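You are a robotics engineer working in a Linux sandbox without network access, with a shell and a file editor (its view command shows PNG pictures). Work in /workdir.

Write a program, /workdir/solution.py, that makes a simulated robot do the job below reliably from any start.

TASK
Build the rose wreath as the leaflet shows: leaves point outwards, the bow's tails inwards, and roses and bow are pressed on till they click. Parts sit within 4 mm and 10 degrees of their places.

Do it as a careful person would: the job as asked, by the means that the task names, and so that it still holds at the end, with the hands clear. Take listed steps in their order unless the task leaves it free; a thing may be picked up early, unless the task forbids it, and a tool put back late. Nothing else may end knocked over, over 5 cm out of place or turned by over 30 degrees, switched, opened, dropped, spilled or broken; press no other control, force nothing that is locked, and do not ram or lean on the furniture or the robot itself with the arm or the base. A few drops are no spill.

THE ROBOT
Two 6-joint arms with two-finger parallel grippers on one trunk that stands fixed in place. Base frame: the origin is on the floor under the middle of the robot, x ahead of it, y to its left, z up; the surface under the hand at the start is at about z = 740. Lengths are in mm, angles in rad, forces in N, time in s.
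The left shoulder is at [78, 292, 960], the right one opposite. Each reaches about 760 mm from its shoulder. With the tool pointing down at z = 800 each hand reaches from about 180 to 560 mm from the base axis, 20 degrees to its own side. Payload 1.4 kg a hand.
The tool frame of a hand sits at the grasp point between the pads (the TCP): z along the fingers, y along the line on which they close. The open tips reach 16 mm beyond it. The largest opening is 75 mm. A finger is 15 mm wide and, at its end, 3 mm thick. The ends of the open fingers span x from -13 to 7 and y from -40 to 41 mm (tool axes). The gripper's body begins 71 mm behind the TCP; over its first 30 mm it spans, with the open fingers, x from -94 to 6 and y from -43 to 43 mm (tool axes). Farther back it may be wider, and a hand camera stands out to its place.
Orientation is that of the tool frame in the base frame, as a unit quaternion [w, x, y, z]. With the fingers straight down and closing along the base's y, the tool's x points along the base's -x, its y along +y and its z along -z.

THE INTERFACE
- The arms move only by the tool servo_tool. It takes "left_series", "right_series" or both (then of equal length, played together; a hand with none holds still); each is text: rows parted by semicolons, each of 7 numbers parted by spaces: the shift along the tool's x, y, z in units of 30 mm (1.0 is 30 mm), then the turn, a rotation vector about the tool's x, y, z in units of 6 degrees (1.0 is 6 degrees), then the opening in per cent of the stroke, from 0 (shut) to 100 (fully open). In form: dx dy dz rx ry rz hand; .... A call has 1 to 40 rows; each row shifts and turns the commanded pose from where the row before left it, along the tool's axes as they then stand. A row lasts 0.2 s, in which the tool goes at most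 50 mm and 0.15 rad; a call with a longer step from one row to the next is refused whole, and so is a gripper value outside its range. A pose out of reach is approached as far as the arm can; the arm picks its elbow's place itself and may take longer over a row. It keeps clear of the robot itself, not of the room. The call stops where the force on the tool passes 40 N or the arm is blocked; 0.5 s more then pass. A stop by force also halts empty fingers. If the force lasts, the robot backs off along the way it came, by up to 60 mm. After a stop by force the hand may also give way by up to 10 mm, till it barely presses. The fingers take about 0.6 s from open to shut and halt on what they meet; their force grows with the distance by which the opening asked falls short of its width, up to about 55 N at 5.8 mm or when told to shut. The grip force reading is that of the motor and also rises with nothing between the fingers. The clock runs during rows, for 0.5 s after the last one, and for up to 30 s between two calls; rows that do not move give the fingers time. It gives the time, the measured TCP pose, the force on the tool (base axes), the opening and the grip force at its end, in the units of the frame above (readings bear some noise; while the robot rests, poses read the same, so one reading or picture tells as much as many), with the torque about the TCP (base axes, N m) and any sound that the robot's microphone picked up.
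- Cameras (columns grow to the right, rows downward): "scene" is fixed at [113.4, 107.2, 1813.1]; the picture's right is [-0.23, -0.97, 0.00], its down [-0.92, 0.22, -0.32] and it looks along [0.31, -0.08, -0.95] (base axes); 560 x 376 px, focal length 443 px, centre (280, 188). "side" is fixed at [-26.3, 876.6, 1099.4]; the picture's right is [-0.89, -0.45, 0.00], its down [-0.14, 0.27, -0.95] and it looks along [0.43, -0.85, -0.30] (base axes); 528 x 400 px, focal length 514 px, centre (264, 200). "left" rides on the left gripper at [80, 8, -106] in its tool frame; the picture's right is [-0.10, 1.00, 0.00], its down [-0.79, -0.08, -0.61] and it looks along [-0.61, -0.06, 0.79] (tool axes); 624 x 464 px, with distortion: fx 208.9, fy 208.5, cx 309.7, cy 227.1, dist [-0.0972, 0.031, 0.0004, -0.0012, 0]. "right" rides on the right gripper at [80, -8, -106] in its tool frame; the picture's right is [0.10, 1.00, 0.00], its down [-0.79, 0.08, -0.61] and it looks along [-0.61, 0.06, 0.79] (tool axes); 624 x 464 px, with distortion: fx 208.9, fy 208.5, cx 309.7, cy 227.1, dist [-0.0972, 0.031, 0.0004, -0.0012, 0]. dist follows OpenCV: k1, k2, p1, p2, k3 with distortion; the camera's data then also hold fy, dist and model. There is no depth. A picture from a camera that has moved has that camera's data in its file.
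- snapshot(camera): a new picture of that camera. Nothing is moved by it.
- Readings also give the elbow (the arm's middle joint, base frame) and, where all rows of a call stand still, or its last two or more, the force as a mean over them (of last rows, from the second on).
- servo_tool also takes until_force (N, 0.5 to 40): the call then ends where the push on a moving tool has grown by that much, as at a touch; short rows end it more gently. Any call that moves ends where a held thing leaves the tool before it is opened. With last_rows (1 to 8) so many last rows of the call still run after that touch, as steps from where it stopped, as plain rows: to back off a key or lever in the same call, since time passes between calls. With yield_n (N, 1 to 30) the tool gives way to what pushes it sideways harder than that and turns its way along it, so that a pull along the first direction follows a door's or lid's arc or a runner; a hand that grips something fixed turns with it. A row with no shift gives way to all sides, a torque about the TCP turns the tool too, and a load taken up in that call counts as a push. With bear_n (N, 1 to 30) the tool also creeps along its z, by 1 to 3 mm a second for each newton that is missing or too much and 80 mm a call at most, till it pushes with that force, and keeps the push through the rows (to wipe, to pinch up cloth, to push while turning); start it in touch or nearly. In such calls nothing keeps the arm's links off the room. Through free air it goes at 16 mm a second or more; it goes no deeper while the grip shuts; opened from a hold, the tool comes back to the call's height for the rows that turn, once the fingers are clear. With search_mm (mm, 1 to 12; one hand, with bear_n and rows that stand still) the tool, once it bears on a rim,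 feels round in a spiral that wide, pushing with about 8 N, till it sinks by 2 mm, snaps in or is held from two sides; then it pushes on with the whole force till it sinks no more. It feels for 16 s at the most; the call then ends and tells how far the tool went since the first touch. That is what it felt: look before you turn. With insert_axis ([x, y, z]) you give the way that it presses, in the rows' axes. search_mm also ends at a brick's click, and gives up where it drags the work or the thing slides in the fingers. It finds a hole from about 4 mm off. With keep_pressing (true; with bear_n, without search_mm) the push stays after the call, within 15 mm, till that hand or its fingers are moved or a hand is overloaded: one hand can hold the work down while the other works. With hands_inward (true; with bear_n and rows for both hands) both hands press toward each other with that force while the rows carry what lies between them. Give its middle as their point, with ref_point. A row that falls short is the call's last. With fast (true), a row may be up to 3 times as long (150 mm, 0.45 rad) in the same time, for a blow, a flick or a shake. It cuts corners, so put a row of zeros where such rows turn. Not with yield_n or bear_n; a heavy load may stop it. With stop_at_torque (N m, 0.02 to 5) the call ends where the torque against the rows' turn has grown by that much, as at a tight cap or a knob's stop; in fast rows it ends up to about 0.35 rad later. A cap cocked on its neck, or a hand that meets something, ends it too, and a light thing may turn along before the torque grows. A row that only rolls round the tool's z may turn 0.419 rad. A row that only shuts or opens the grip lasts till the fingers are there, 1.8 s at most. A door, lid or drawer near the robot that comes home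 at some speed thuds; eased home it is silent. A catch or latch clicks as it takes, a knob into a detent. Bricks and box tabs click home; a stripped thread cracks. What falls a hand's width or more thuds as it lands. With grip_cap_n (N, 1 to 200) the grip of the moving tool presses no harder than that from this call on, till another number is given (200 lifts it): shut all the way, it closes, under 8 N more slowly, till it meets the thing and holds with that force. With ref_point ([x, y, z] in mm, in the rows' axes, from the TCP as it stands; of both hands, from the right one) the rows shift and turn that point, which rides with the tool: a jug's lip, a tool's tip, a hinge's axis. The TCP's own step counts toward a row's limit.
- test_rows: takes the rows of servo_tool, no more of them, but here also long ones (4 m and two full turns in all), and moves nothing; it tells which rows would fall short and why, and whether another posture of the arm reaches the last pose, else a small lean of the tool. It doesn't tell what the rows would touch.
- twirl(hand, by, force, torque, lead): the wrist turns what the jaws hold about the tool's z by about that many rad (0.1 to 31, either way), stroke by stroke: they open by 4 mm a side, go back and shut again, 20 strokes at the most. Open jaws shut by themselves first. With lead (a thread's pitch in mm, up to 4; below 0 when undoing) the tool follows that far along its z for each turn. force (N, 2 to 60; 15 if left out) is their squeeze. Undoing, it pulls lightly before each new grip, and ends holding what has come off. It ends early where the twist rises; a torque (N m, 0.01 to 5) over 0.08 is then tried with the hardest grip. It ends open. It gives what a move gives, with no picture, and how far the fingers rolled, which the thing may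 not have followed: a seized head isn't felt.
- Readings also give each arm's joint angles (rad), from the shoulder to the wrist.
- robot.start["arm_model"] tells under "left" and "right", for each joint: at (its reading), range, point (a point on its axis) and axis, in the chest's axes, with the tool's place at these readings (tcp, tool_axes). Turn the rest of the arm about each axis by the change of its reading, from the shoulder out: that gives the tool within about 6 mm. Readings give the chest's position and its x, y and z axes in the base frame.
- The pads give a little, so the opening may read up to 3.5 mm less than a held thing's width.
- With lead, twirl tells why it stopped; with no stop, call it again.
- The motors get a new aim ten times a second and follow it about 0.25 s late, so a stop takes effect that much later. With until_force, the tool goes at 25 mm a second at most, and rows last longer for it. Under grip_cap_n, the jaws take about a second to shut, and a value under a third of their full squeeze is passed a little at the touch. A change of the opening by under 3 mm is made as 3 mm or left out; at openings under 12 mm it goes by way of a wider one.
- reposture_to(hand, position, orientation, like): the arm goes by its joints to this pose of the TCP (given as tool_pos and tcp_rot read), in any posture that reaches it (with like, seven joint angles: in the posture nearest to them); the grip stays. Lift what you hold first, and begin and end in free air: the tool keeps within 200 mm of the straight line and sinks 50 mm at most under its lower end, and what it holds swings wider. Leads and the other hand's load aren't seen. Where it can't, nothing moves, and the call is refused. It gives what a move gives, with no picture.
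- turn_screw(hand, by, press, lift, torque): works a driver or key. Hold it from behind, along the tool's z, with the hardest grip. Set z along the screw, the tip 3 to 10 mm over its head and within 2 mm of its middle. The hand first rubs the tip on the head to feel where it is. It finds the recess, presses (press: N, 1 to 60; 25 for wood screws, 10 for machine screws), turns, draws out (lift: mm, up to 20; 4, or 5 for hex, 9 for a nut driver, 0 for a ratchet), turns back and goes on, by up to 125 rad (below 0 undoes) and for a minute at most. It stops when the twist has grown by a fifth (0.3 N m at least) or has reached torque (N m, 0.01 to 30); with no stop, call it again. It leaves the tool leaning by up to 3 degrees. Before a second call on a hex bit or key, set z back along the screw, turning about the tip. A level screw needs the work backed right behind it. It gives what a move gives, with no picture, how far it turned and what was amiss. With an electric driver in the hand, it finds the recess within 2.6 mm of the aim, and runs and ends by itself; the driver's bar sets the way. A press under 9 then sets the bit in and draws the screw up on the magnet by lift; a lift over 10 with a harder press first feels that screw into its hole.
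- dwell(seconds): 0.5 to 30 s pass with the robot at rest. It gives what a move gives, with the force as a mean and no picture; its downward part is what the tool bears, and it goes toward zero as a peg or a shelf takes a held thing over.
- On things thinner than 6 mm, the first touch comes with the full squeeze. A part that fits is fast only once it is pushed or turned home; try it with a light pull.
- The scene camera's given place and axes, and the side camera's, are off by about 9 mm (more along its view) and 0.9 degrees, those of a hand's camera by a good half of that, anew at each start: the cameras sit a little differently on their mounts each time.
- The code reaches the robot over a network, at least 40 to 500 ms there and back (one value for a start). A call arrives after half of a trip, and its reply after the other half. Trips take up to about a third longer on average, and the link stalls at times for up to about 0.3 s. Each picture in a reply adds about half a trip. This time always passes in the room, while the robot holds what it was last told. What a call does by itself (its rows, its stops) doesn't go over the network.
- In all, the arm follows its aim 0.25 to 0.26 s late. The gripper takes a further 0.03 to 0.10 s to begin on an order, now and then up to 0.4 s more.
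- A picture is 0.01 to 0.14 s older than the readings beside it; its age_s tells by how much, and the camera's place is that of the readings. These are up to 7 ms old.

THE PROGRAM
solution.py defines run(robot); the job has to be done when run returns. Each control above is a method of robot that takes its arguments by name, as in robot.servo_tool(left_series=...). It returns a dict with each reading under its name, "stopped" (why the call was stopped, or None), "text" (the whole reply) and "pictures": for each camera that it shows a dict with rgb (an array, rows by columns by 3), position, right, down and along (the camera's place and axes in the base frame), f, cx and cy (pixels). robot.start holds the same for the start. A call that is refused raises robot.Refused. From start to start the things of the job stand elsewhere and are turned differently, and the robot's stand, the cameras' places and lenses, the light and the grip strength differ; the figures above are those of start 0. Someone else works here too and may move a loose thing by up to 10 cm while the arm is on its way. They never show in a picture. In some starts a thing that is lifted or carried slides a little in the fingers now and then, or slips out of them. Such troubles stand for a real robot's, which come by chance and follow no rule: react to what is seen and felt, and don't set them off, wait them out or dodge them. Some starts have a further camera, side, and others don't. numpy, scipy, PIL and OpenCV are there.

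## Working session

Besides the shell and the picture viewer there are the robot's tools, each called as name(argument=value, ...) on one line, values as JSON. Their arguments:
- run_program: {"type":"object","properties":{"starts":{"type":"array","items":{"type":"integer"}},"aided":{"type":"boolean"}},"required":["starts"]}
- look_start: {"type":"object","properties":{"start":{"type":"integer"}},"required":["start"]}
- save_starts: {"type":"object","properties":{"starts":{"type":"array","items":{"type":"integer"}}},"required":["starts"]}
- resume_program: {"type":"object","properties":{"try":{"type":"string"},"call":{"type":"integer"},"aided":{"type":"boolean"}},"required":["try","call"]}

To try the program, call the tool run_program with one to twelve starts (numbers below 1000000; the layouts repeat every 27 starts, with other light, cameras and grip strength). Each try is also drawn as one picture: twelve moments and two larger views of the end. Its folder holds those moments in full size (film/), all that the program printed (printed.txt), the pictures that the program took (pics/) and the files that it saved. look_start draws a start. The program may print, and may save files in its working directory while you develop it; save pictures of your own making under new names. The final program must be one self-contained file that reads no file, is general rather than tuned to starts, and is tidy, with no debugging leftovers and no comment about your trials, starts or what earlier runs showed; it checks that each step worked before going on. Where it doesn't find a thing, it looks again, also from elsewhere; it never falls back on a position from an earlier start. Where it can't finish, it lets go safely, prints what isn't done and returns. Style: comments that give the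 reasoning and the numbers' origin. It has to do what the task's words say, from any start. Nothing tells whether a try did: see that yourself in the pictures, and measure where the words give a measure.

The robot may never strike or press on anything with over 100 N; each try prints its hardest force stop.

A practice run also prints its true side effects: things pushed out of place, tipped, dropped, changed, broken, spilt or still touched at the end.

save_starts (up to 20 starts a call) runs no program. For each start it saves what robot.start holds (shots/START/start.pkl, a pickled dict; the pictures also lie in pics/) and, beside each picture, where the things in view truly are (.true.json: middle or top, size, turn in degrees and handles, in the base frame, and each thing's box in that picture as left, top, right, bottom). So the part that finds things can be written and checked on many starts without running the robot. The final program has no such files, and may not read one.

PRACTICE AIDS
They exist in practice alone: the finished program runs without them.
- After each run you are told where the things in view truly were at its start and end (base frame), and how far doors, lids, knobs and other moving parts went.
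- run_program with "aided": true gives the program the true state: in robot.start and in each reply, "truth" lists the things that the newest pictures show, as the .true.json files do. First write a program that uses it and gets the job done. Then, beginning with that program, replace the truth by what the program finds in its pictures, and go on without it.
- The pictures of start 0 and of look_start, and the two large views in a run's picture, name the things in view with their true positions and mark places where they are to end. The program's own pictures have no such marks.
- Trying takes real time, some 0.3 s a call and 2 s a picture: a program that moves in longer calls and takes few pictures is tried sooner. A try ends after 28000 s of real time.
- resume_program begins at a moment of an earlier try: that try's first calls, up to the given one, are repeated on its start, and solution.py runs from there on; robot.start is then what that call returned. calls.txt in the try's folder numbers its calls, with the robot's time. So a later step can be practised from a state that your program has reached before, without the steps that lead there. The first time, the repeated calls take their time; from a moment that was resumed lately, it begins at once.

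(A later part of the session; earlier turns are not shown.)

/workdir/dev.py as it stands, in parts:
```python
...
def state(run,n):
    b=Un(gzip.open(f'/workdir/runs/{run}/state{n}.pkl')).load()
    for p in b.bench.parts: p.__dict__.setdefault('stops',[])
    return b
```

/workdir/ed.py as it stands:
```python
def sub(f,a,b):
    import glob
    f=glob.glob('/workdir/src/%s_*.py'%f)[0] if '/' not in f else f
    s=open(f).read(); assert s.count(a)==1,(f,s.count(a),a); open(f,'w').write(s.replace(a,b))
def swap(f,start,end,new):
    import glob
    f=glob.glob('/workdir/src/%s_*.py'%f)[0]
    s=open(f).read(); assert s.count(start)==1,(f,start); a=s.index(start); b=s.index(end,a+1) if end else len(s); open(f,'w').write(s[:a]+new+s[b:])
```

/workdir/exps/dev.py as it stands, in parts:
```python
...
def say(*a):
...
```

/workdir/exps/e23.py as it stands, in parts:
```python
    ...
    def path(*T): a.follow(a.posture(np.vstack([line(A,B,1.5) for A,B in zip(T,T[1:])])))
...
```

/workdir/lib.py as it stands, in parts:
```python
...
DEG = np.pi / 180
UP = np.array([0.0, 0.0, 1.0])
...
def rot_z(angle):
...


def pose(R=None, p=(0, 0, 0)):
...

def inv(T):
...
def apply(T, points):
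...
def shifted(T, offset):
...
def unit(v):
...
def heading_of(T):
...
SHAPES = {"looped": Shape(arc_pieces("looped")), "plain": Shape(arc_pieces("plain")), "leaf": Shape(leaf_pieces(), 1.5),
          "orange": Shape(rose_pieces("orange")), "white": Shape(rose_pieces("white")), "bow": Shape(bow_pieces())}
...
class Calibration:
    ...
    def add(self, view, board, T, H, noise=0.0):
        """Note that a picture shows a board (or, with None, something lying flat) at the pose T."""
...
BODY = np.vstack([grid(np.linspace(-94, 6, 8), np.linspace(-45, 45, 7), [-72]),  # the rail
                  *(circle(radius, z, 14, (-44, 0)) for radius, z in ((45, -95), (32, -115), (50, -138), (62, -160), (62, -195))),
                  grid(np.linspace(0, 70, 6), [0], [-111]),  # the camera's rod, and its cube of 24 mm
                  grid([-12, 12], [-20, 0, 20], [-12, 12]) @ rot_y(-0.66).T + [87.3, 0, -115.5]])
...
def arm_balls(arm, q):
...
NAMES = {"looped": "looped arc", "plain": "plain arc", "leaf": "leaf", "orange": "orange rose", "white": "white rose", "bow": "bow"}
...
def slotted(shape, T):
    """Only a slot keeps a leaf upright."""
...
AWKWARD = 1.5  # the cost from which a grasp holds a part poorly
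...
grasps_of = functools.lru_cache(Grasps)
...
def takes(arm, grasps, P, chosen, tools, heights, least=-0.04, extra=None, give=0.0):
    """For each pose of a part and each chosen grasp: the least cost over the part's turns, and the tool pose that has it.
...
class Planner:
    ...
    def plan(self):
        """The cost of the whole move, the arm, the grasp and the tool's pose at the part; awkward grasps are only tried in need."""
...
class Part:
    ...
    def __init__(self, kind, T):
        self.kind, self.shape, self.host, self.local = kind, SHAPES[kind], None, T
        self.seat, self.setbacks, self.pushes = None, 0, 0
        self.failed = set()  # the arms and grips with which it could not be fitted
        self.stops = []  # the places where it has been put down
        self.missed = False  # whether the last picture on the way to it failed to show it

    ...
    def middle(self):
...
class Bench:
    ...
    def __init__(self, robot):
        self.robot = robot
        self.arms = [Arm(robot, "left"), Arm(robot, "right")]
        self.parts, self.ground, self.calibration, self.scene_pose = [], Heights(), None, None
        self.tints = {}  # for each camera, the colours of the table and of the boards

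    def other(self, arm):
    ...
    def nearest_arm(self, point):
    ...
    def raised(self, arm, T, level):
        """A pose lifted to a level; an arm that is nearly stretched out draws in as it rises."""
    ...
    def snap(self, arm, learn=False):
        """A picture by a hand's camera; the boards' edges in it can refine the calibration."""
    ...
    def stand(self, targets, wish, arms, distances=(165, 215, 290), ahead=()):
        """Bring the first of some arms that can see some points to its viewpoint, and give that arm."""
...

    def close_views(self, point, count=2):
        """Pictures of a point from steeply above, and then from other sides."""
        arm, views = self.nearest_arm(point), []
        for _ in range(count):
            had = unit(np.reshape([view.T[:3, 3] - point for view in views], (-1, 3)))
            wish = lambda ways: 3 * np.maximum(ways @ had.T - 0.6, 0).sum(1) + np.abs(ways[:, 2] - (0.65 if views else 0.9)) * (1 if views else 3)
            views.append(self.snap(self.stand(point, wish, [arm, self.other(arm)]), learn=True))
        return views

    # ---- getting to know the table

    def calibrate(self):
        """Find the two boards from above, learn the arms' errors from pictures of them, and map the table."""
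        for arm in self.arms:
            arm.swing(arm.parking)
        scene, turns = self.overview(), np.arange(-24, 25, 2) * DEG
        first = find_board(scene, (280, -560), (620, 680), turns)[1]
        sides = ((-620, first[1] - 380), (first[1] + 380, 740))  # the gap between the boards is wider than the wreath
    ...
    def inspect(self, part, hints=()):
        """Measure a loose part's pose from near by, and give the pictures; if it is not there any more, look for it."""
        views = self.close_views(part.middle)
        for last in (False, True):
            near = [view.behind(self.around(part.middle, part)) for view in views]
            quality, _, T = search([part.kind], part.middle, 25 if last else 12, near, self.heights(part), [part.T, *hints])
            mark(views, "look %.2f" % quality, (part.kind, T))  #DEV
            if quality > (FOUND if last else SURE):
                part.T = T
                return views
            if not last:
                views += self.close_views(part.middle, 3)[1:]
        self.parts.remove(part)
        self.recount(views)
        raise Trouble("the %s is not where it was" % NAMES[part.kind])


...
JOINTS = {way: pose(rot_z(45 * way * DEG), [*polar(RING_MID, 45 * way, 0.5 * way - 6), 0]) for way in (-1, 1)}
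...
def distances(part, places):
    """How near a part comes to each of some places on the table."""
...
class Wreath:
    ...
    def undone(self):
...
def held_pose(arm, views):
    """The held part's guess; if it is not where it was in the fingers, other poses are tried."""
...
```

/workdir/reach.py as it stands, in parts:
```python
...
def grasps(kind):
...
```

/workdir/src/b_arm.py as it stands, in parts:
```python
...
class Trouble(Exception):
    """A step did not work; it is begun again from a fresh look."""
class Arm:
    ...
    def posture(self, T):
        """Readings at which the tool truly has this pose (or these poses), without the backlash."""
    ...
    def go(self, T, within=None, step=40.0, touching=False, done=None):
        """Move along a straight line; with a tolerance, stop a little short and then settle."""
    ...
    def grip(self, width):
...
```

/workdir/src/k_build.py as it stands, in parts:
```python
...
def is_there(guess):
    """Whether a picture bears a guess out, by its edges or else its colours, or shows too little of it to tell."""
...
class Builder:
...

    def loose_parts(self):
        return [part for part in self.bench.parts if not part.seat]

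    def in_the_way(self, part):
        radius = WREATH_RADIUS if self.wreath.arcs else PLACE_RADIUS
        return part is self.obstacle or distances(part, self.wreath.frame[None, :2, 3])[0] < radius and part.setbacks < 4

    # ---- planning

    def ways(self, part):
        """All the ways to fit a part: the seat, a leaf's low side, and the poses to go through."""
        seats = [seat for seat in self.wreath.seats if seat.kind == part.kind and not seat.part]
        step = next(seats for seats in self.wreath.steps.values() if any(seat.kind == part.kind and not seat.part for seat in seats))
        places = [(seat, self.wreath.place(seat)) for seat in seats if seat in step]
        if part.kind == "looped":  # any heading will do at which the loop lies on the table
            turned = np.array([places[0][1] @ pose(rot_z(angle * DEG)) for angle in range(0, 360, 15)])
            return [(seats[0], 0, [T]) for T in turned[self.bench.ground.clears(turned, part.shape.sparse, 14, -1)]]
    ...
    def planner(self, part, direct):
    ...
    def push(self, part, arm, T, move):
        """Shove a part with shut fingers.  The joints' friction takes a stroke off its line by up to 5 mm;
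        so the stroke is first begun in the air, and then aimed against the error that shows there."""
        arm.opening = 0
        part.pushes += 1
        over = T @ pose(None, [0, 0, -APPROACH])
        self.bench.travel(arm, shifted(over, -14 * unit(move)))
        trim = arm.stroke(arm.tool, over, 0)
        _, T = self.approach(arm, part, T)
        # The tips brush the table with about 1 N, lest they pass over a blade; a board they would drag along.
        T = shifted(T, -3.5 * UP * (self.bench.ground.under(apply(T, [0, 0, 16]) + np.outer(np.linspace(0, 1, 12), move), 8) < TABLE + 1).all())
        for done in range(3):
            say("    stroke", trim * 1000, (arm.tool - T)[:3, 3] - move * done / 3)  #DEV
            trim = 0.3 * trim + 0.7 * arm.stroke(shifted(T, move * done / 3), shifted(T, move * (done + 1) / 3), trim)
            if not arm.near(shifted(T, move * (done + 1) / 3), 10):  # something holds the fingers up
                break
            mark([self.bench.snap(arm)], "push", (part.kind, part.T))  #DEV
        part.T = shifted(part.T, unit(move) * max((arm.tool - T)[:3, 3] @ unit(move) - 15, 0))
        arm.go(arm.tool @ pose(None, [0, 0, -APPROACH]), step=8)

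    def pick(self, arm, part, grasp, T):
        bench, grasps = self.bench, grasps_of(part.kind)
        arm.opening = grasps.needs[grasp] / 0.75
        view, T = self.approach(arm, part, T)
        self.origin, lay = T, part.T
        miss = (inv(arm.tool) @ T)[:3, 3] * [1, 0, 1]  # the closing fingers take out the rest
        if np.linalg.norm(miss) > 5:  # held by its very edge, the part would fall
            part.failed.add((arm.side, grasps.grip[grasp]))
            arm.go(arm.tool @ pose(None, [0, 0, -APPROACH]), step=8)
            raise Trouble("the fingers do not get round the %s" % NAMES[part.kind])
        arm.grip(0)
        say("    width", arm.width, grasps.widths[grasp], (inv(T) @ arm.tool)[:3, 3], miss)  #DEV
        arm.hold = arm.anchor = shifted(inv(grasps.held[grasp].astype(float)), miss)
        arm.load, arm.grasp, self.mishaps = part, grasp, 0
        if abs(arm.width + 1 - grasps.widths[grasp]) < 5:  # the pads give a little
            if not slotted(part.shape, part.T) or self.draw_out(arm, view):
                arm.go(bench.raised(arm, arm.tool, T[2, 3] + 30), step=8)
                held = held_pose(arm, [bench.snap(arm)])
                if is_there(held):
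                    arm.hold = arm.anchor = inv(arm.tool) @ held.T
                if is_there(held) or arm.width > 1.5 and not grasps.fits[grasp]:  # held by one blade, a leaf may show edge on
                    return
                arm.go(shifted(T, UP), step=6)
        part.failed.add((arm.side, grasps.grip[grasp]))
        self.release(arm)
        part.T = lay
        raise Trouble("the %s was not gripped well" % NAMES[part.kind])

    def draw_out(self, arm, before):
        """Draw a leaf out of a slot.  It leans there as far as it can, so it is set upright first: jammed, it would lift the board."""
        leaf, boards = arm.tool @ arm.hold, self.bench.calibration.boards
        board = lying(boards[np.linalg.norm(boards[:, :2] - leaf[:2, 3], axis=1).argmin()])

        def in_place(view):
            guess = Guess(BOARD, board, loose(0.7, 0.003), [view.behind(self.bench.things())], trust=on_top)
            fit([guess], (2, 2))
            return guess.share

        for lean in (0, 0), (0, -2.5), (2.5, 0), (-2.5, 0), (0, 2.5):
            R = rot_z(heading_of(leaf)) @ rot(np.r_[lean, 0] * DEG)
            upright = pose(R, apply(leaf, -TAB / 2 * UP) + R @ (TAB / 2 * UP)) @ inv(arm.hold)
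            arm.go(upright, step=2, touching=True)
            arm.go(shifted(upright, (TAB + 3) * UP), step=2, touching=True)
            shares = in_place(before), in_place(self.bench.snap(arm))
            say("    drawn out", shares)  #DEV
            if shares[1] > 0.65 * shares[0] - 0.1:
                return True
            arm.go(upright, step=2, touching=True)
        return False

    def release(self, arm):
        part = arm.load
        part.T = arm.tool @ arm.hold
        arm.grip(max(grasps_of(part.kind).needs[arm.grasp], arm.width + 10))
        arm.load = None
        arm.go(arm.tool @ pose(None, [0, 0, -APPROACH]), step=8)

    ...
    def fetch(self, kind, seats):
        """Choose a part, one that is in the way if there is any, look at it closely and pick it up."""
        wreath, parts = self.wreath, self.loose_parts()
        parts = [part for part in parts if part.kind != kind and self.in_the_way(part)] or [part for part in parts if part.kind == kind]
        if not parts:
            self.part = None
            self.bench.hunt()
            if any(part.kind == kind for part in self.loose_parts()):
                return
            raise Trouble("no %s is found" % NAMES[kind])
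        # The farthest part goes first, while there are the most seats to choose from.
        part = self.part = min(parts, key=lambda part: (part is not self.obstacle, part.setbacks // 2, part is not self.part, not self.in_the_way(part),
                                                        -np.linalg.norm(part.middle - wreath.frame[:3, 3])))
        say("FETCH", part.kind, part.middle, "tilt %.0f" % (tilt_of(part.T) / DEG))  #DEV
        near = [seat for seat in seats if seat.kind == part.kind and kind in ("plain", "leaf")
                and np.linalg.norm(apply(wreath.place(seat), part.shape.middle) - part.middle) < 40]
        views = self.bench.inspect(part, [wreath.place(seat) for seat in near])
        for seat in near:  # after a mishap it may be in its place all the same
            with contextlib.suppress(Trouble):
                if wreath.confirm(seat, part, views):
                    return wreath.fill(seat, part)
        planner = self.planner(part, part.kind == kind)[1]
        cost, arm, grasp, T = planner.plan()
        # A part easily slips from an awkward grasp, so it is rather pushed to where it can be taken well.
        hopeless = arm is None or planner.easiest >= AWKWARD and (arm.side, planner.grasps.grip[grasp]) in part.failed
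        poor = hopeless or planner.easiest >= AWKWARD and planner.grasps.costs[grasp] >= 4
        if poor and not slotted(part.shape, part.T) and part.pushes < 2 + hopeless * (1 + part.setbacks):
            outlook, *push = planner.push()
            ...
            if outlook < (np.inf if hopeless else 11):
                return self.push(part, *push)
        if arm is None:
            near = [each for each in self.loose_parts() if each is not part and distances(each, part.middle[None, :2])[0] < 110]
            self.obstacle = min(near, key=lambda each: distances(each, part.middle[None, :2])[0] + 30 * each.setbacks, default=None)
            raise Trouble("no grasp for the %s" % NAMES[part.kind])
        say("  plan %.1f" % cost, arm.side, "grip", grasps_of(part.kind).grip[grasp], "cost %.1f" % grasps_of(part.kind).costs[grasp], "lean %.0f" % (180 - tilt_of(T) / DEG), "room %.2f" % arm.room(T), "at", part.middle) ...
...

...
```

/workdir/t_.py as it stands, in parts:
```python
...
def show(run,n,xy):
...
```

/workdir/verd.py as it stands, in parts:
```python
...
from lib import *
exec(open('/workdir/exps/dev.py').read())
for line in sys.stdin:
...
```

```bash
cd /workdir && export OMP_NUM_THREADS=1 && grep -n "5\.3\|5\.2\]\|-7\.9" runs/05[67]_*/log.txt | grep width | cut -c1-150; grep -c . runs/057_start42/log.txt; grep -n -B12 -A14 "width.*5\.[23]" runs/057_start42/log.txt | cut -c1-220 | grep -v "cpu" | head -70
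```

```text
runs/056_start6/log.txt:206: 451     width 2.6 3.0 [-5.1 -0.8 -1.7] [5.3 0.  1.5]
runs/057_start42/log.txt:319: 673     width 34.5 37.2 [ 0.1  0.9 -6.3] [-1.6 -0.   5.2]
runs/057_start44/log.txt:213: 435     width 36.2 37.2 [7.9 2.7 8.7] [-8.6 -0.  -7.9]
357
290- 609   plan 7.5 left grip 0 cost 1.4 lean 40 room 0.37 at [ 230.  -150.6  741.7]
291- 613     before [-0.4  0.3  0.4] [47.] [172.] 0.17
292- 613 SETBACK the leaf may have been moved
294- 613 FETCH leaf [ 230.  -150.6  741.7] tilt 35
295- 619   plan 6.6 left grip 0 cost 0.6 lean 41 room 0.40 at [ 230.  -151.   741.8]
296- 623     before [-0.1  0.4 -0. ] [49.] [175.] 0.17
297- 627   !! ["left hand out of reach, approached as far as the arm can: row 1 (row 1: the arm would meet the robot's body; short by 5.0 mm and 0.017 rad)"]
298- 632       settle [ 8.  1.  9. -1. -0.  4.] [ 20. -16.  34.  -7.   5.   6.] [ 2.9 -3.7 -1.9]
299- 633       settle [ 8.  1.  8. -1. -0.  4.] [ 20. -15.  33.  -6.   5.   5.] [ 2.9 -3.6 -1.6]
300- 634       settle [ 7.  2.  6. -1. -0.  4.] [ 19. -14.  32.  -6.   5.   5.] [ 3.9 -4.7 -1.7]
301- 635       settle [ 7.  1.  4. -7. -0.  4.] [ 19.  17.  30. -13.   5.   6.] [-0.3  1.3  0.5]
302: 637     width 0.0 37.2 [-4.4  5.2 -8.7] [-1.4 -0.   3.1]
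303- 639 SETBACK the leaf was not gripped well
305- 639 FETCH leaf [ 230.  -151.   741.8] tilt 34
306- 646   plan 7.8 left grip 0 cost 0.2 lean 41 room 0.31 at [ 226.8 -147.   740.9]
307- 650     before [-0.5  0.4  0.8] [46.] [134.] 0.16
308- 650 SETBACK the leaf may have been moved
310- 650 FETCH leaf [ 226.8 -147.   740.9] tilt 34
311- 656   plan 7.8 left grip 0 cost 0.2 lean 41 room 0.30 at [ 226.2 -147.4  741.4]
312- 660     before [-0.3  1.  -0.2] [51.] [133.] 0.11
313- 662   !! ["left hand out of reach, approached as far as the arm can: row 4 (row 4: the arm would meet the robot's body; short by 5.0 mm and 0.0 rad)"]
314- 663   !! ["left hand out of reach, approached as far as the arm can: row 1 (row 1: the arm would meet the robot's body; short by 5.0 mm and 0.0 rad)"]
315- 668       settle [ 11.  -0.   9. -18.   2.  13.] [ 23. -15.  35. -38. -10.  31.] [ 3.8 -5.1 -1.4]
316- 669       settle [ 11.   0.   9. -18.   2.  13.] [ 23. -15.  34. -37. -10.  31.] [ 3.9 -5.2 -1.9]
317- 670       settle [ 11.   0.   9. -18.   2.  13.] [ 23. -14.  34. -38. -10.  31.] [ 4.3 -4.9 -1.9]
318- 671       settle [ 11.   1.   8. -18.   2.  13.] [ 23. -14.  35. -38. -10.  31.] [ 4.2 -4.9 -2. ]
319: 673     width 34.5 37.2 [ 0.1  0.9 -6.3] [-1.6 -0.   5.2]
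320- 675     held 29 [ 0.4  0.3 -1.1  0.1 -1.3  0.5] [81.] [192.]
322- 675   BRING 4.8 seat None [ 454.7 -144.7  777.4] lean 42 room 0.22
323- 677   !! ['stopped in row 5 (left hand): the held thing left the tool; the commanded pose is now the measured one']
324- 677 SETBACK stopped in row 5 (left hand): the held thing left the tool; the commanded pose is now the measured one
326- 689   find leaf [295. -95.] heat 0.31 quality 0.49  [(0.21, 'l', 76), (0.48, 'l', 141), (0.39, 'l', 17), (0.16, 'l', 74), (0.14, 'l', 109), (0.15, 'l', 139), (0.49, 'l', 140)]
327- 695   find leaf [295. -95.] heat 0.06 quality 0.53 close [(0.27, 'l', 101), (0.33, 'l', 149), (0.3, 'l', 87), (0.19, 'l', 129), (0.21, 'l', 127), (0.45, 'l', 7), (0.53, 'l', 11)]
328- 705   find leaf [245. -55.] heat 0.06 quality 0.11 close [(0.04, 'l', 79), (0.06, 'l', 17), (0.09, 'l', 124), (0.08, 'l', 34), (0.04, 'l', 80), (0.07, 'l', 42), (0.11, 'l', 122)]
329- 705 SETBACK the leaf is not where it was
331- 724   find leaf [ 295. -100.] heat 0.22 quality 0.59  [(0.47, 'l', 79), (0.59, 'l', 93), (0.27, 'l', 101), (0.48, 'l', 48), (0.38, 'l', 114), (0.58, 'l', 8), (0.58, 'l', 92)]
332- 730   find leaf [ 295. -100.] heat 0.03 quality 0.56 close [(0.26, 'l', 131), (0.33, 'l', 95), (0.22, 'l', 129), (0.21, 'l', 168), (0.45, 'l', 107), (0.23, 'l', 14), (0.56, 'l', 105)]
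```

```bash
cd /workdir && export OMP_NUM_THREADS=1 && grep -c "robot's body" runs/05[4-7]_*/log.txt | grep -v ":0"; sed -n 625,628p runs/057_start42/calls.txt | cut -c1-200; cat > tmp/t.py <<'EOF'
from t_ import *
b,p,pl=show('057_start42',650,[226,-147])
cost,arm,g,T=pl.plan(); print(T.round(2)); q=arm.posture(T)
B=arm_balls(arm,q); print(np.c_[B[0],B[1]].round())
P=apply(T,BODY); print('body minx',P[P[:,0].argsort()[:5]].round())
for a in b.bench.arms:
    G=pl.grasps; ch=np.flatnonzero(G.costs<2.4); (c,),(TT,)=takes(a,G,p.T[None],ch,G.tools[ch],pl.heights); i=(c+G.costs[ch]).argmin(); print(a.side,np.isfinite(c).sum(),c[i],G.costs[ch][i],TT[i][:3,2].round(2))
EOF
python3 -c "import sys; sys.path.insert(0,'.'); exec(open('tmp/t.py').read())"
```

```text
runs/056_start10/log.txt:2
runs/056_start11/log.txt:2
runs/056_start13/log.txt:6
runs/056_start19/log.txt:1
runs/057_start36/log.txt:1
runs/057_start37/log.txt:1
runs/057_start42/log.txt:3
625 1371.9 s servo_tool
626 1373.9 s servo_tool
627 1374.9 s servo_tool
628 1376.5 s servo_tool
057_start42 650 leaf [ 227. -147.  741.] T34 yaw -156 seats [2] spots 15 7.8 (1.4s) left g0/0.2 lean 41 -> None [ 444. -130.  764.] yaw -60 tilt 34
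[[   0.7     0.4    -0.59  224.59]
 [   0.29   -0.92   -0.27 -147.63]
 [  -0.65    0.01   -0.76  758.79]
 [   0.      0.      0.      1.  ]]
[[ 219. -159.  763.   42.]
 [ 226. -153.  811.   62.]
 [ 237. -146.  856.   70.]
 [ 284. -124.  918.   70.]
 [ 310. -121.  826.   25.]
 [ 351. -109.  795.   28.]
 [  69.  282.  960.   52.]
 [  96.  232.  993.   52.]
 [ 123.  181. 1025.   52.]
 [ 150.  130. 1058.   52.]
 [ 177.   79. 1090.   52.]
 [ 182.   71. 1113.   52.]
 [ 203.   30. 1094.   52.]
 [ 225.  -11. 1074.   52.]
 [ 247.  -53. 1055.   52.]
 [ 269.  -94. 1035.   52.]
 [ 290. -135. 1015.   52.]
 [ 286. -126.  992.   52.]
 [ 315. -181.  916.   52.]]
body minx [[ 184. -114.  874.]
 [ 190. -128.  874.]
 [ 194. -110.  865.]
 [ 196. -142.  874.]
 [ 200. -124.  865.]]
left 6 1.2845250844955445 0.25 [-0.59 -0.27 -0.76]
right 0 inf 0.0 [-0.52 -0.21  0.83]
```

```bash
cd /workdir && export OMP_NUM_THREADS=1 && for r in 056_start10 056_start11 056_start13 056_start19 057_start36 057_start37; do echo == $r; grep -B3 -m2 "robot's body" runs/$r/log.txt | grep -v cpu | cut -c1-190 | tail -5; done
```

```text
== 056_start10
  71   !! ["right hand out of reach, approached as far as the arm can: row 14 (row 14: the arm would meet the robot's body; short by 0.0 mm and 0.087 rad)"]
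--
 557     held 0 [ 0.4  0.1 -0.3  0.4 -1.6 -0.6] [177.] [203.]
 557   BRING 0.4 seat (1, 1) [348.2 145.7 776.2] lean 21 room 0.26
 561   !! ["left hand out of reach, approached as far as the arm can: row 13 (row 13: the arm would meet the robot's body; short by 6.0 mm and 0.017 rad)"]
== 056_start11
 200   !! ["right hand out of reach, approached as far as the arm can: row 11 (row 11: the arm would meet the robot's body; short by 8.0 mm and 0.035 rad)"]
--
 543     held 0 [-0.1  0.3  0.2  0.   1.2 -0.1] [144.] [190.]
 543   BRING 0.3 seat (0, 1) [339.5 115.9 783.6] lean 16 room 0.31
 547   !! ["left hand out of reach, approached as far as the arm can: row 15 (row 15: the arm would meet the robot's body; short by 12.0 mm and 0.052 rad)"]
== 056_start13
1035       press 8 [0.6 0.7 5.6] [ 2.  7. -1.  2. -1.  4.] None
1036       press 14 [ 0.6  1.7 13.6] [ -0.   6.   8. -10.  -7.   2.] None
1037   !! ["right hand out of reach, approached as far as the arm can: row 1 (row 1: the arm would meet the robot's body; short by 11.0 mm and 0.035 rad)"]
1037       press 20 [ 0.   1.4 15.8] [  0.   6.  11. -12.  -7.   3.] None
1038   !! ["right hand out of reach, approached as far as the arm can: row 1 (row 1: the arm would meet the robot's body; short by 25.0 mm and 0.07 rad)"]
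== 056_start19
1062       press 8 [0.3 0.5 4. ] [-0.  5.  4. -6. -1. -0.] None
1063       press 14 [0.1 0.4 8.9] [-0.  7.  5. -7. -1. -1.] None
1064       press 20 [-0.1  0.6 14.6] [-0.  9.  6. -9. -1. -1.] None
1065   !! ["right hand out of reach, approached as far as the arm can: row 1 (row 1: the arm would meet the robot's body; short by 5.0 mm and 0.017 rad)", 'heard: snap']
== 057_start36
 991       press 8 [-0.3 -0.7  4.9] [ 1.  2.  1. -1. -2.  0.] None
 992       press 14 [ 0.3  0.4 10.6] [-0.  5.  1. -2. -2. -1.] None
 993       press 20 [-0.4 -0.4 16.2] [ 1.  7.  4. -5. -4. -2.] None
 994   !! ["right hand out of reach, approached as far as the arm can: row 1 (row 1: the arm would meet the robot's body; short by 5.0 mm and 0.017 rad)", 'heard: snap']
== 057_start37
 516     held 0 [ 0.6 -0.1  0.1  0.3  0.4  0.3] [163.] [187.]
 516   BRING 0.4 seat (1, 1) [343.1 150.1 777.2] lean 23 room 0.29
 520   !! ["left hand out of reach, approached as far as the arm can: row 10 (row 10: the arm would meet the robot's body; short by 15.0 mm and 0.052 rad)"]
```

```bash
cd /workdir && export OMP_NUM_THREADS=1 && cat > tmp/t.py <<'EOF'
from t_ import *
import glob,re
def off(b):
    A=b.wreath.arcs; out=[]
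    for k in (1,2,3):
        nom=A[0].T@pose(rot_z(k*np.pi/2)); m=pose(None,SHAPES['plain'].middle); d=inv(nom@m)@A[k].T@m
        out.append('%4.1f %4.1f %4.1f'%(d[0,3],d[1,3],heading_of(d)/DEG))
    J=[inv(A[k].T@JOINTS[1])@A[(k+1)%4].T@JOINTS[-1] for k in range(4)]
    return ' | '.join(out)+'   J '+' '.join('%4.1f'%(heading_of(j)/DEG) for j in J)+'  t '+' '.join('%4.1f'%j[1,3] for j in J)
for run in sorted(glob.glob('runs/05[67]_*')):
    run=run[5:]; v=re.findall('VERDICT (.*)',open(f'runs/{run}/log.txt').read())
    ns=sorted(int(re.findall(r'state(\d+)',f)[0]) for f in glob.glob(f'runs/{run}/state*.pkl'))
    b=state(run,ns[-1])
    if b.wreath.undone(): continue
    for n in ns:
        a=state(run,n)
        if len(a.wreath.arcs)==4 and a.step!='the last arc': break
    print(run,v[0][:30]); print('   ',off(a)); print('   ',off(b))
EOF
python3 -c "import sys; sys.path.insert(0,'.'); exec(open('tmp/t.py').read())"
```

```text
056_start11 BAD arc1 3.8/0 z+0, arc2 3.9/0
    -0.4  0.8  0.8 |  1.1  1.3 -0.7 |  1.1 -0.6  0.6   J  0.8 -1.6  1.3 -0.6  t -0.3 -0.9 -0.0 -0.1
     0.2  0.4  0.2 |  0.7  0.4 -0.1 |  0.6 -0.4  0.1   J  0.2 -0.3  0.2 -0.1  t -0.5 -0.5 -0.6 -0.4
056_start12 GOOD 3.1 mm 0 deg
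     0.8  0.7 -0.1 |  1.5 -0.4 -0.2 |  0.5 -0.7 -0.1   J -0.1 -0.1  0.1  0.1  t -0.0 -0.2  0.3 -0.1
     0.4  0.7  0.3 |  0.8  0.6  0.0 |  0.8 -0.7  0.1   J  0.3 -0.2  0.0 -0.1  t -0.1 -0.3 -0.8 -0.0
056_start13 GOOD 2.5 mm 1 deg
     1.9  0.3 -1.2 | -0.1 -2.5  0.3 | -0.8 -0.2 -1.4   J -1.2  1.5 -1.7  1.4  t -0.0 -0.8 -0.9 -0.6
    -0.5  0.5  0.9 |  1.0  1.8 -0.1 |  1.1 -0.5  0.5   J  0.9 -1.0  0.7 -0.5  t -0.5 -0.3 -0.8 -0.1
056_start14 GOOD 2.6 mm 1 deg
     2.1  0.6 -1.2 |  0.1 -2.6  0.4 | -1.0 -0.3 -1.5   J -1.2  1.6 -2.0  1.5  t  0.3 -0.8 -1.0 -0.7
     0.2  0.5  0.2 |  0.8  0.0 -0.0 |  0.2 -0.4 -0.2   J  0.2 -0.2 -0.2  0.2  t -0.4 -0.7 -0.7 -0.4
056_start19 BAD arc1 4.0/0 z+0 (1)
     2.9  0.7 -1.8 |  0.6 -4.0  0.5 | -1.3 -0.5 -2.0   J -1.8  2.3 -2.5  2.0  t  0.6 -0.5 -0.3 -0.5
     0.1  0.6  0.4 |  1.1  0.9 -0.1 |  0.9 -0.6  0.3   J  0.4 -0.6  0.4 -0.3  t -0.3 -0.2 -0.4 -0.1
056_start2 GOOD 2.4 mm 1 deg
     1.8  0.6 -1.0 |  0.8 -1.7  0.3 | -0.4 -0.5 -0.9   J -1.0  1.3 -1.3  0.9  t  0.2 -0.1 -0.6 -0.5
    -0.0  0.5  0.5 |  0.9  1.2 -0.0 |  0.9 -0.5  0.3   J  0.5 -0.5  0.4 -0.3  t -0.4 -0.3 -0.8 -0.2
056_start5 GOOD 2.3 mm 1 deg
     0.9  0.8 -0.1 |  0.4 -0.7 -0.2 |  0.0 -0.3 -0.6   J -0.1 -0.0 -0.4  0.6  t  0.1 -1.1 -0.5 -0.5
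     0.3  0.7  0.3 |  1.4  0.7  0.0 |  0.8 -0.7  0.2   J  0.3 -0.3  0.1 -0.2  t -0.1  0.0 -0.3 -0.0
056_start6 GOOD 3.2 mm 1 deg
     0.6  0.3 -0.3 |  1.6 -0.3 -0.3 |  0.7 -0.4  0.3   J -0.3  0.0  0.5 -0.3  t -0.5  0.2  0.8 -0.3
     0.5  0.7  0.2 |  1.5  0.5  0.0 |  0.7 -0.7  0.0   J  0.2 -0.2  0.0 -0.0  t -0.0  0.1 -0.3  0.0
056_start8 GOOD 2.1 mm 1 deg
     1.8  0.7 -0.9 |  1.1 -2.5  0.3 | -0.6 -0.4 -1.1   J -0.9  1.2 -1.4  1.1  t  0.3 -0.6  0.1 -0.6
     0.7  0.5 -0.1 |  1.0 -0.1  0.0 |  0.6 -0.5 -0.1   J -0.1  0.2 -0.1  0.1  t -0.2 -0.1 -0.2 -0.2
057_start27 GOOD 2.2 mm 1 deg
     2.3  0.6 -1.4 |  0.7 -3.1  0.1 | -1.2 -0.5 -1.6   J -1.4  1.5 -1.8  1.6  t  0.3 -0.6 -0.4 -0.6
     1.4  0.6 -0.7 |  0.6 -1.4  0.5 | -0.2 -0.4 -0.9   J -0.7  1.1 -1.4  0.9  t  0.0 -0.4 -0.8 -0.4
057_start28 GOOD 2.1 mm 1 deg
     2.1  0.7 -1.1 |  1.0 -1.9  0.5 | -0.2 -0.7 -0.9   J -1.1  1.6 -1.4  0.9  t  0.4  0.3 -0.3 -0.1
     0.3  0.6  0.2 |  0.8  0.7  0.1 |  0.9 -0.5  0.1   J  0.2 -0.1 -0.0 -0.1  t -0.2 -0.2 -0.7 -0.0
057_start30 GOOD 2.6 mm 2 deg
     2.2  0.3 -1.5 |  0.6 -2.8  0.2 | -1.0 -0.5 -1.4   J -1.5  1.8 -1.7  1.4  t  0.1 -0.3 -0.5 -0.5
     1.6  0.3 -0.9 |  0.5 -2.1  0.2 | -0.6 -0.2 -0.9   J -0.9  1.1 -1.1  0.9  t -0.1 -0.5 -0.3 -0.7
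057_start31 GOOD 2.5 mm 1 deg
     2.7  0.4 -1.8 |  0.5 -3.5  0.5 | -1.3 -0.4 -2.0   J -1.8  2.3 -2.4  2.0  t  0.3 -0.2 -0.6 -0.6
    -0.7  0.5  0.9 |  1.0  1.7 -0.3 |  1.2 -0.8  0.4   J  0.9 -1.2  0.8 -0.4  t -0.7 -0.5 -0.7  0.1
057_start36 BAD arc2 4.5/0 z+0 (1)
     1.5  0.6 -0.5 |  0.5 -1.5  0.2 |  0.2 -0.4 -0.8   J -0.5  0.7 -1.0  0.8  t  0.2 -0.8 -0.3 -0.1
    -0.3  0.7  0.8 |  1.2  2.0  0.1 |  1.4 -0.7  0.7   J  0.8 -0.7  0.6 -0.7  t -0.3  0.1 -0.7  0.1
057_start37 GOOD 2.0 mm 1 deg
     2.0  0.9 -0.9 |  1.1 -2.1  0.5 | -0.6 -0.6 -1.1   J -0.9  1.3 -1.6  1.1  t  0.6 -0.2 -0.5 -0.4
    -0.6  0.6  0.8 |  0.9  1.9 -0.0 |  1.2 -0.4  0.7   J  0.8 -0.8  0.7 -0.7  t -0.6 -0.3 -0.8 -0.2
057_start40 GOOD 1.7 mm 1 deg
     2.6  0.6 -1.5 |  0.6 -2.9  0.7 | -0.8 -0.3 -1.5   J -1.5  2.2 -2.3  1.5  t  0.4  0.0 -0.5 -0.5
     0.1  0.6  0.5 |  1.1  0.9 -0.3 |  1.0 -0.6  0.4   J  0.5 -0.7  0.6 -0.4  t -0.3 -0.3 -0.2 -0.0
057_start48 GOOD 2.0 mm 1 deg
     2.4  0.6 -1.5 |  0.4 -3.0  0.5 | -1.0 -0.5 -1.6   J -1.5  1.9 -2.1  1.6  t  0.3 -0.5 -0.7 -0.4
     0.2  0.6  0.2 |  0.7  0.8  0.1 |  0.7 -0.5  0.2   J  0.2 -0.1  0.1 -0.2  t -0.3 -0.3 -0.8 -0.2
```

```bash
cd /workdir && export OMP_NUM_THREADS=1 && cat > tmp/e.py <<'EOF'
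from ed import *
sub('h','''        self.seat, self.setbacks, self.pushes = None, 0, 0
''','''        self.seat, self.setbacks, self.pushes = None, 0, 0
        self.fumbles = 0  # failed attempts to take it up from where it lies
''')
sub('h','''        self.tints = {}  # for each camera''','''        self.lost = {}  # for each kind, the last part that was not where it had been
        self.tints = {}  # for each camera''')
swap('h','    def close_views(self','    # ---- getting to know','''    def close_views(self, point, count=2, earlier=()):
        """Pictures of a point from steeply above, and then from other sides.

        A leaf may show edge on in the first two; the later ones are by either arm, and never quite the same twice."""
        arm, views = self.nearest_arm(point), list(earlier)
        for number in range(len(views), len(views) + count):
            had = unit(np.reshape([view.T[:3, 3] - point for view in views], (-1, 3)))
            height, weight = (0.9, 3) if number == 0 else (0.65, 1) if number == 1 else (np.random.uniform(0.35, 0.8), 3)
            wish = lambda ways: 3 * np.maximum(ways @ had.T - 0.6, 0).sum(1) + weight * np.abs(ways[:, 2] - height)
            arms = [self.other(arm), arm] if number > 1 and np.random.rand() < 0.5 else [arm, self.other(arm)]
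            views.append(self.snap(self.stand(point, wish, arms), learn=True))
        return views[len(earlier):]

''')
sub('h','''                views += self.close_views(part.middle, 3)[1:]
        self.parts.remove(part)
''','''                views += self.close_views(part.middle, 2, views)
        self.parts.remove(part)
        self.lost[part.kind] = part
''')
sub('k','''            if any(part.kind == kind for part in self.loose_parts()):
                return
            raise Trouble''','''            if any(part.kind == kind for part in self.loose_parts()):
                return
            if kind in self.bench.lost:  # it may be half hidden by a neighbour, where it was last seen
                self.obstacle = self.neighbour(self.bench.lost[kind], 60)
                self.bench.parts.append(self.bench.lost.pop(kind))
            raise Trouble''')
sub('k','''            near = [each for each in self.loose_parts() if each is not part and distances(each, part.middle[None, :2])[0] < 110]
            self.obstacle = min(near, key=lambda each: distances(each, part.middle[None, :2])[0] + 30 * each.setbacks, default=None)
''','''            self.obstacle = self.neighbour(part, 110)
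''')
sub('k','''    # ---- planning
''','''    def neighbour(self, part, reach):
        """The nearest loose part, or the next one if that has given trouble."""
        gaps = {each: distances(each, part.middle[None, :2])[0] for each in self.loose_parts() if each is not part}
        return min((each for each in gaps if gaps[each] < reach), key=lambda each: gaps[each] + 30 * each.setbacks, default=None)

    # ---- planning
''')
sub('k','''        poor = hopeless or planner.easiest >= AWKWARD and planner.grasps.costs[grasp] >= 4
''','''        hopeless |= part.fumbles >= 2
        poor = hopeless or planner.easiest >= AWKWARD and planner.grasps.costs[grasp] >= 4
''')
sub('k','''        part.pushes += 1
''','''        part.pushes, part.fumbles = part.pushes + 1, 0
''')
swap('k','        if np.linalg.norm(miss) > 5:','    def draw_out','''        arm.hold = arm.anchor = shifted(inv(grasps.held[grasp].astype(float)), miss)
        arm.load, arm.grasp, self.mishaps = part, grasp, 0
        if np.linalg.norm(miss) < 5:  # else it would be held by its very edge, and fall
            arm.grip(0)
        say("    width", arm.width, grasps.widths[grasp], (inv(T) @ arm.tool)[:3, 3], miss)  #DEV
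        if arm.opening == 0 and abs(arm.width + 1 - grasps.widths[grasp]) < 5:  # the pads give a little
            if not slotted(part.shape, part.T) or self.draw_out(arm, view):
                arm.go(bench.raised(arm, arm.tool, T[2, 3] + 30), step=8)
                held = held_pose(arm, [bench.snap(arm)])
                if is_there(held):
                    arm.hold = arm.anchor = inv(arm.tool) @ held.T
                if is_there(held) or arm.width > 1.5 and not grasps.fits[grasp]:  # held by one blade, a leaf may show edge on
                    part.fumbles = 0
                    return
                arm.go(shifted(T, UP), step=6)
        part.failed.add((arm.side, grasps.grip[grasp]))
        part.fumbles += 1
        self.release(arm)
        part.T = lay
        raise Trouble("the %s was not gripped well" % NAMES[part.kind])

''')
sub('k','''        arm.grip(max(grasps_of(part.kind).needs[arm.grasp], arm.width + 10))
''','''        if arm.opening == 0:
            arm.grip(max(grasps_of(part.kind).needs[arm.grasp], arm.width + 10))
''')
sub('exps/dev.py',"p.__dict__.setdefault('stops',[])","p.__dict__.setdefault('stops',[]); p.__dict__.setdefault('fumbles',0)\n    b.bench.__dict__.setdefault('lost',{})")
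EOF
python3 -c "import sys; sys.path.insert(0,'.'); exec(open('tmp/e.py').read())" && python3 build.py exps/dev.py exps/x.py; grep -n "setdefault" -B6 -A4 dev.py; sed -n '/def pick/,/def draw_out/p' src/k_build.py
```

```text
31-def gamma(im,g=0.6): return (255*(im/255.)**g).astype(np.uint8)
32-import gzip,lib
33-class Un(pickle.Unpickler):
34-    def persistent_load(s,p): return None if p=='robot' else SHAPES[p[1:]] if p[0]=='S' else getattr(lib,p[1:])
35-def state(run,n):
36-    b=Un(gzip.open(f'/workdir/runs/{run}/state{n}.pkl')).load()
37:    for p in b.bench.parts: p.__dict__.setdefault('stops',[])
38-    return b
    def pick(self, arm, part, grasp, T):
        bench, grasps = self.bench, grasps_of(part.kind)
        arm.opening = grasps.needs[grasp] / 0.75
        view, T = self.approach(arm, part, T)
        self.origin, lay = T, part.T
        miss = (inv(arm.tool) @ T)[:3, 3] * [1, 0, 1]  # the closing fingers take out the rest
        arm.hold = arm.anchor = shifted(inv(grasps.held[grasp].astype(float)), miss)
        arm.load, arm.grasp, self.mishaps = part, grasp, 0
        if np.linalg.norm(miss) < 5:  # else it would be held by its very edge, and fall
            arm.grip(0)
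        say("    width", arm.width, grasps.widths[grasp], (inv(T) @ arm.tool)[:3, 3], miss)  #DEV
        if arm.opening == 0 and abs(arm.width + 1 - grasps.widths[grasp]) < 5:  # the pads give a little
            if not slotted(part.shape, part.T) or self.draw_out(arm, view):
                arm.go(bench.raised(arm, arm.tool, T[2, 3] + 30), step=8)
                held = held_pose(arm, [bench.snap(arm)])
                if is_there(held):
                    arm.hold = arm.anchor = inv(arm.tool) @ held.T
                if is_there(held) or arm.width > 1.5 and not grasps.fits[grasp]:  # held by one blade, a leaf may show edge on
                    part.fumbles = 0
                    return
                arm.go(shifted(T, UP), step=6)
        part.failed.add((arm.side, grasps.grip[grasp]))
        part.fumbles += 1
        self.release(arm)
        part.T = lay
        raise Trouble("the %s was not gripped well" % NAMES[part.kind])

    def draw_out(self, arm, before):
```

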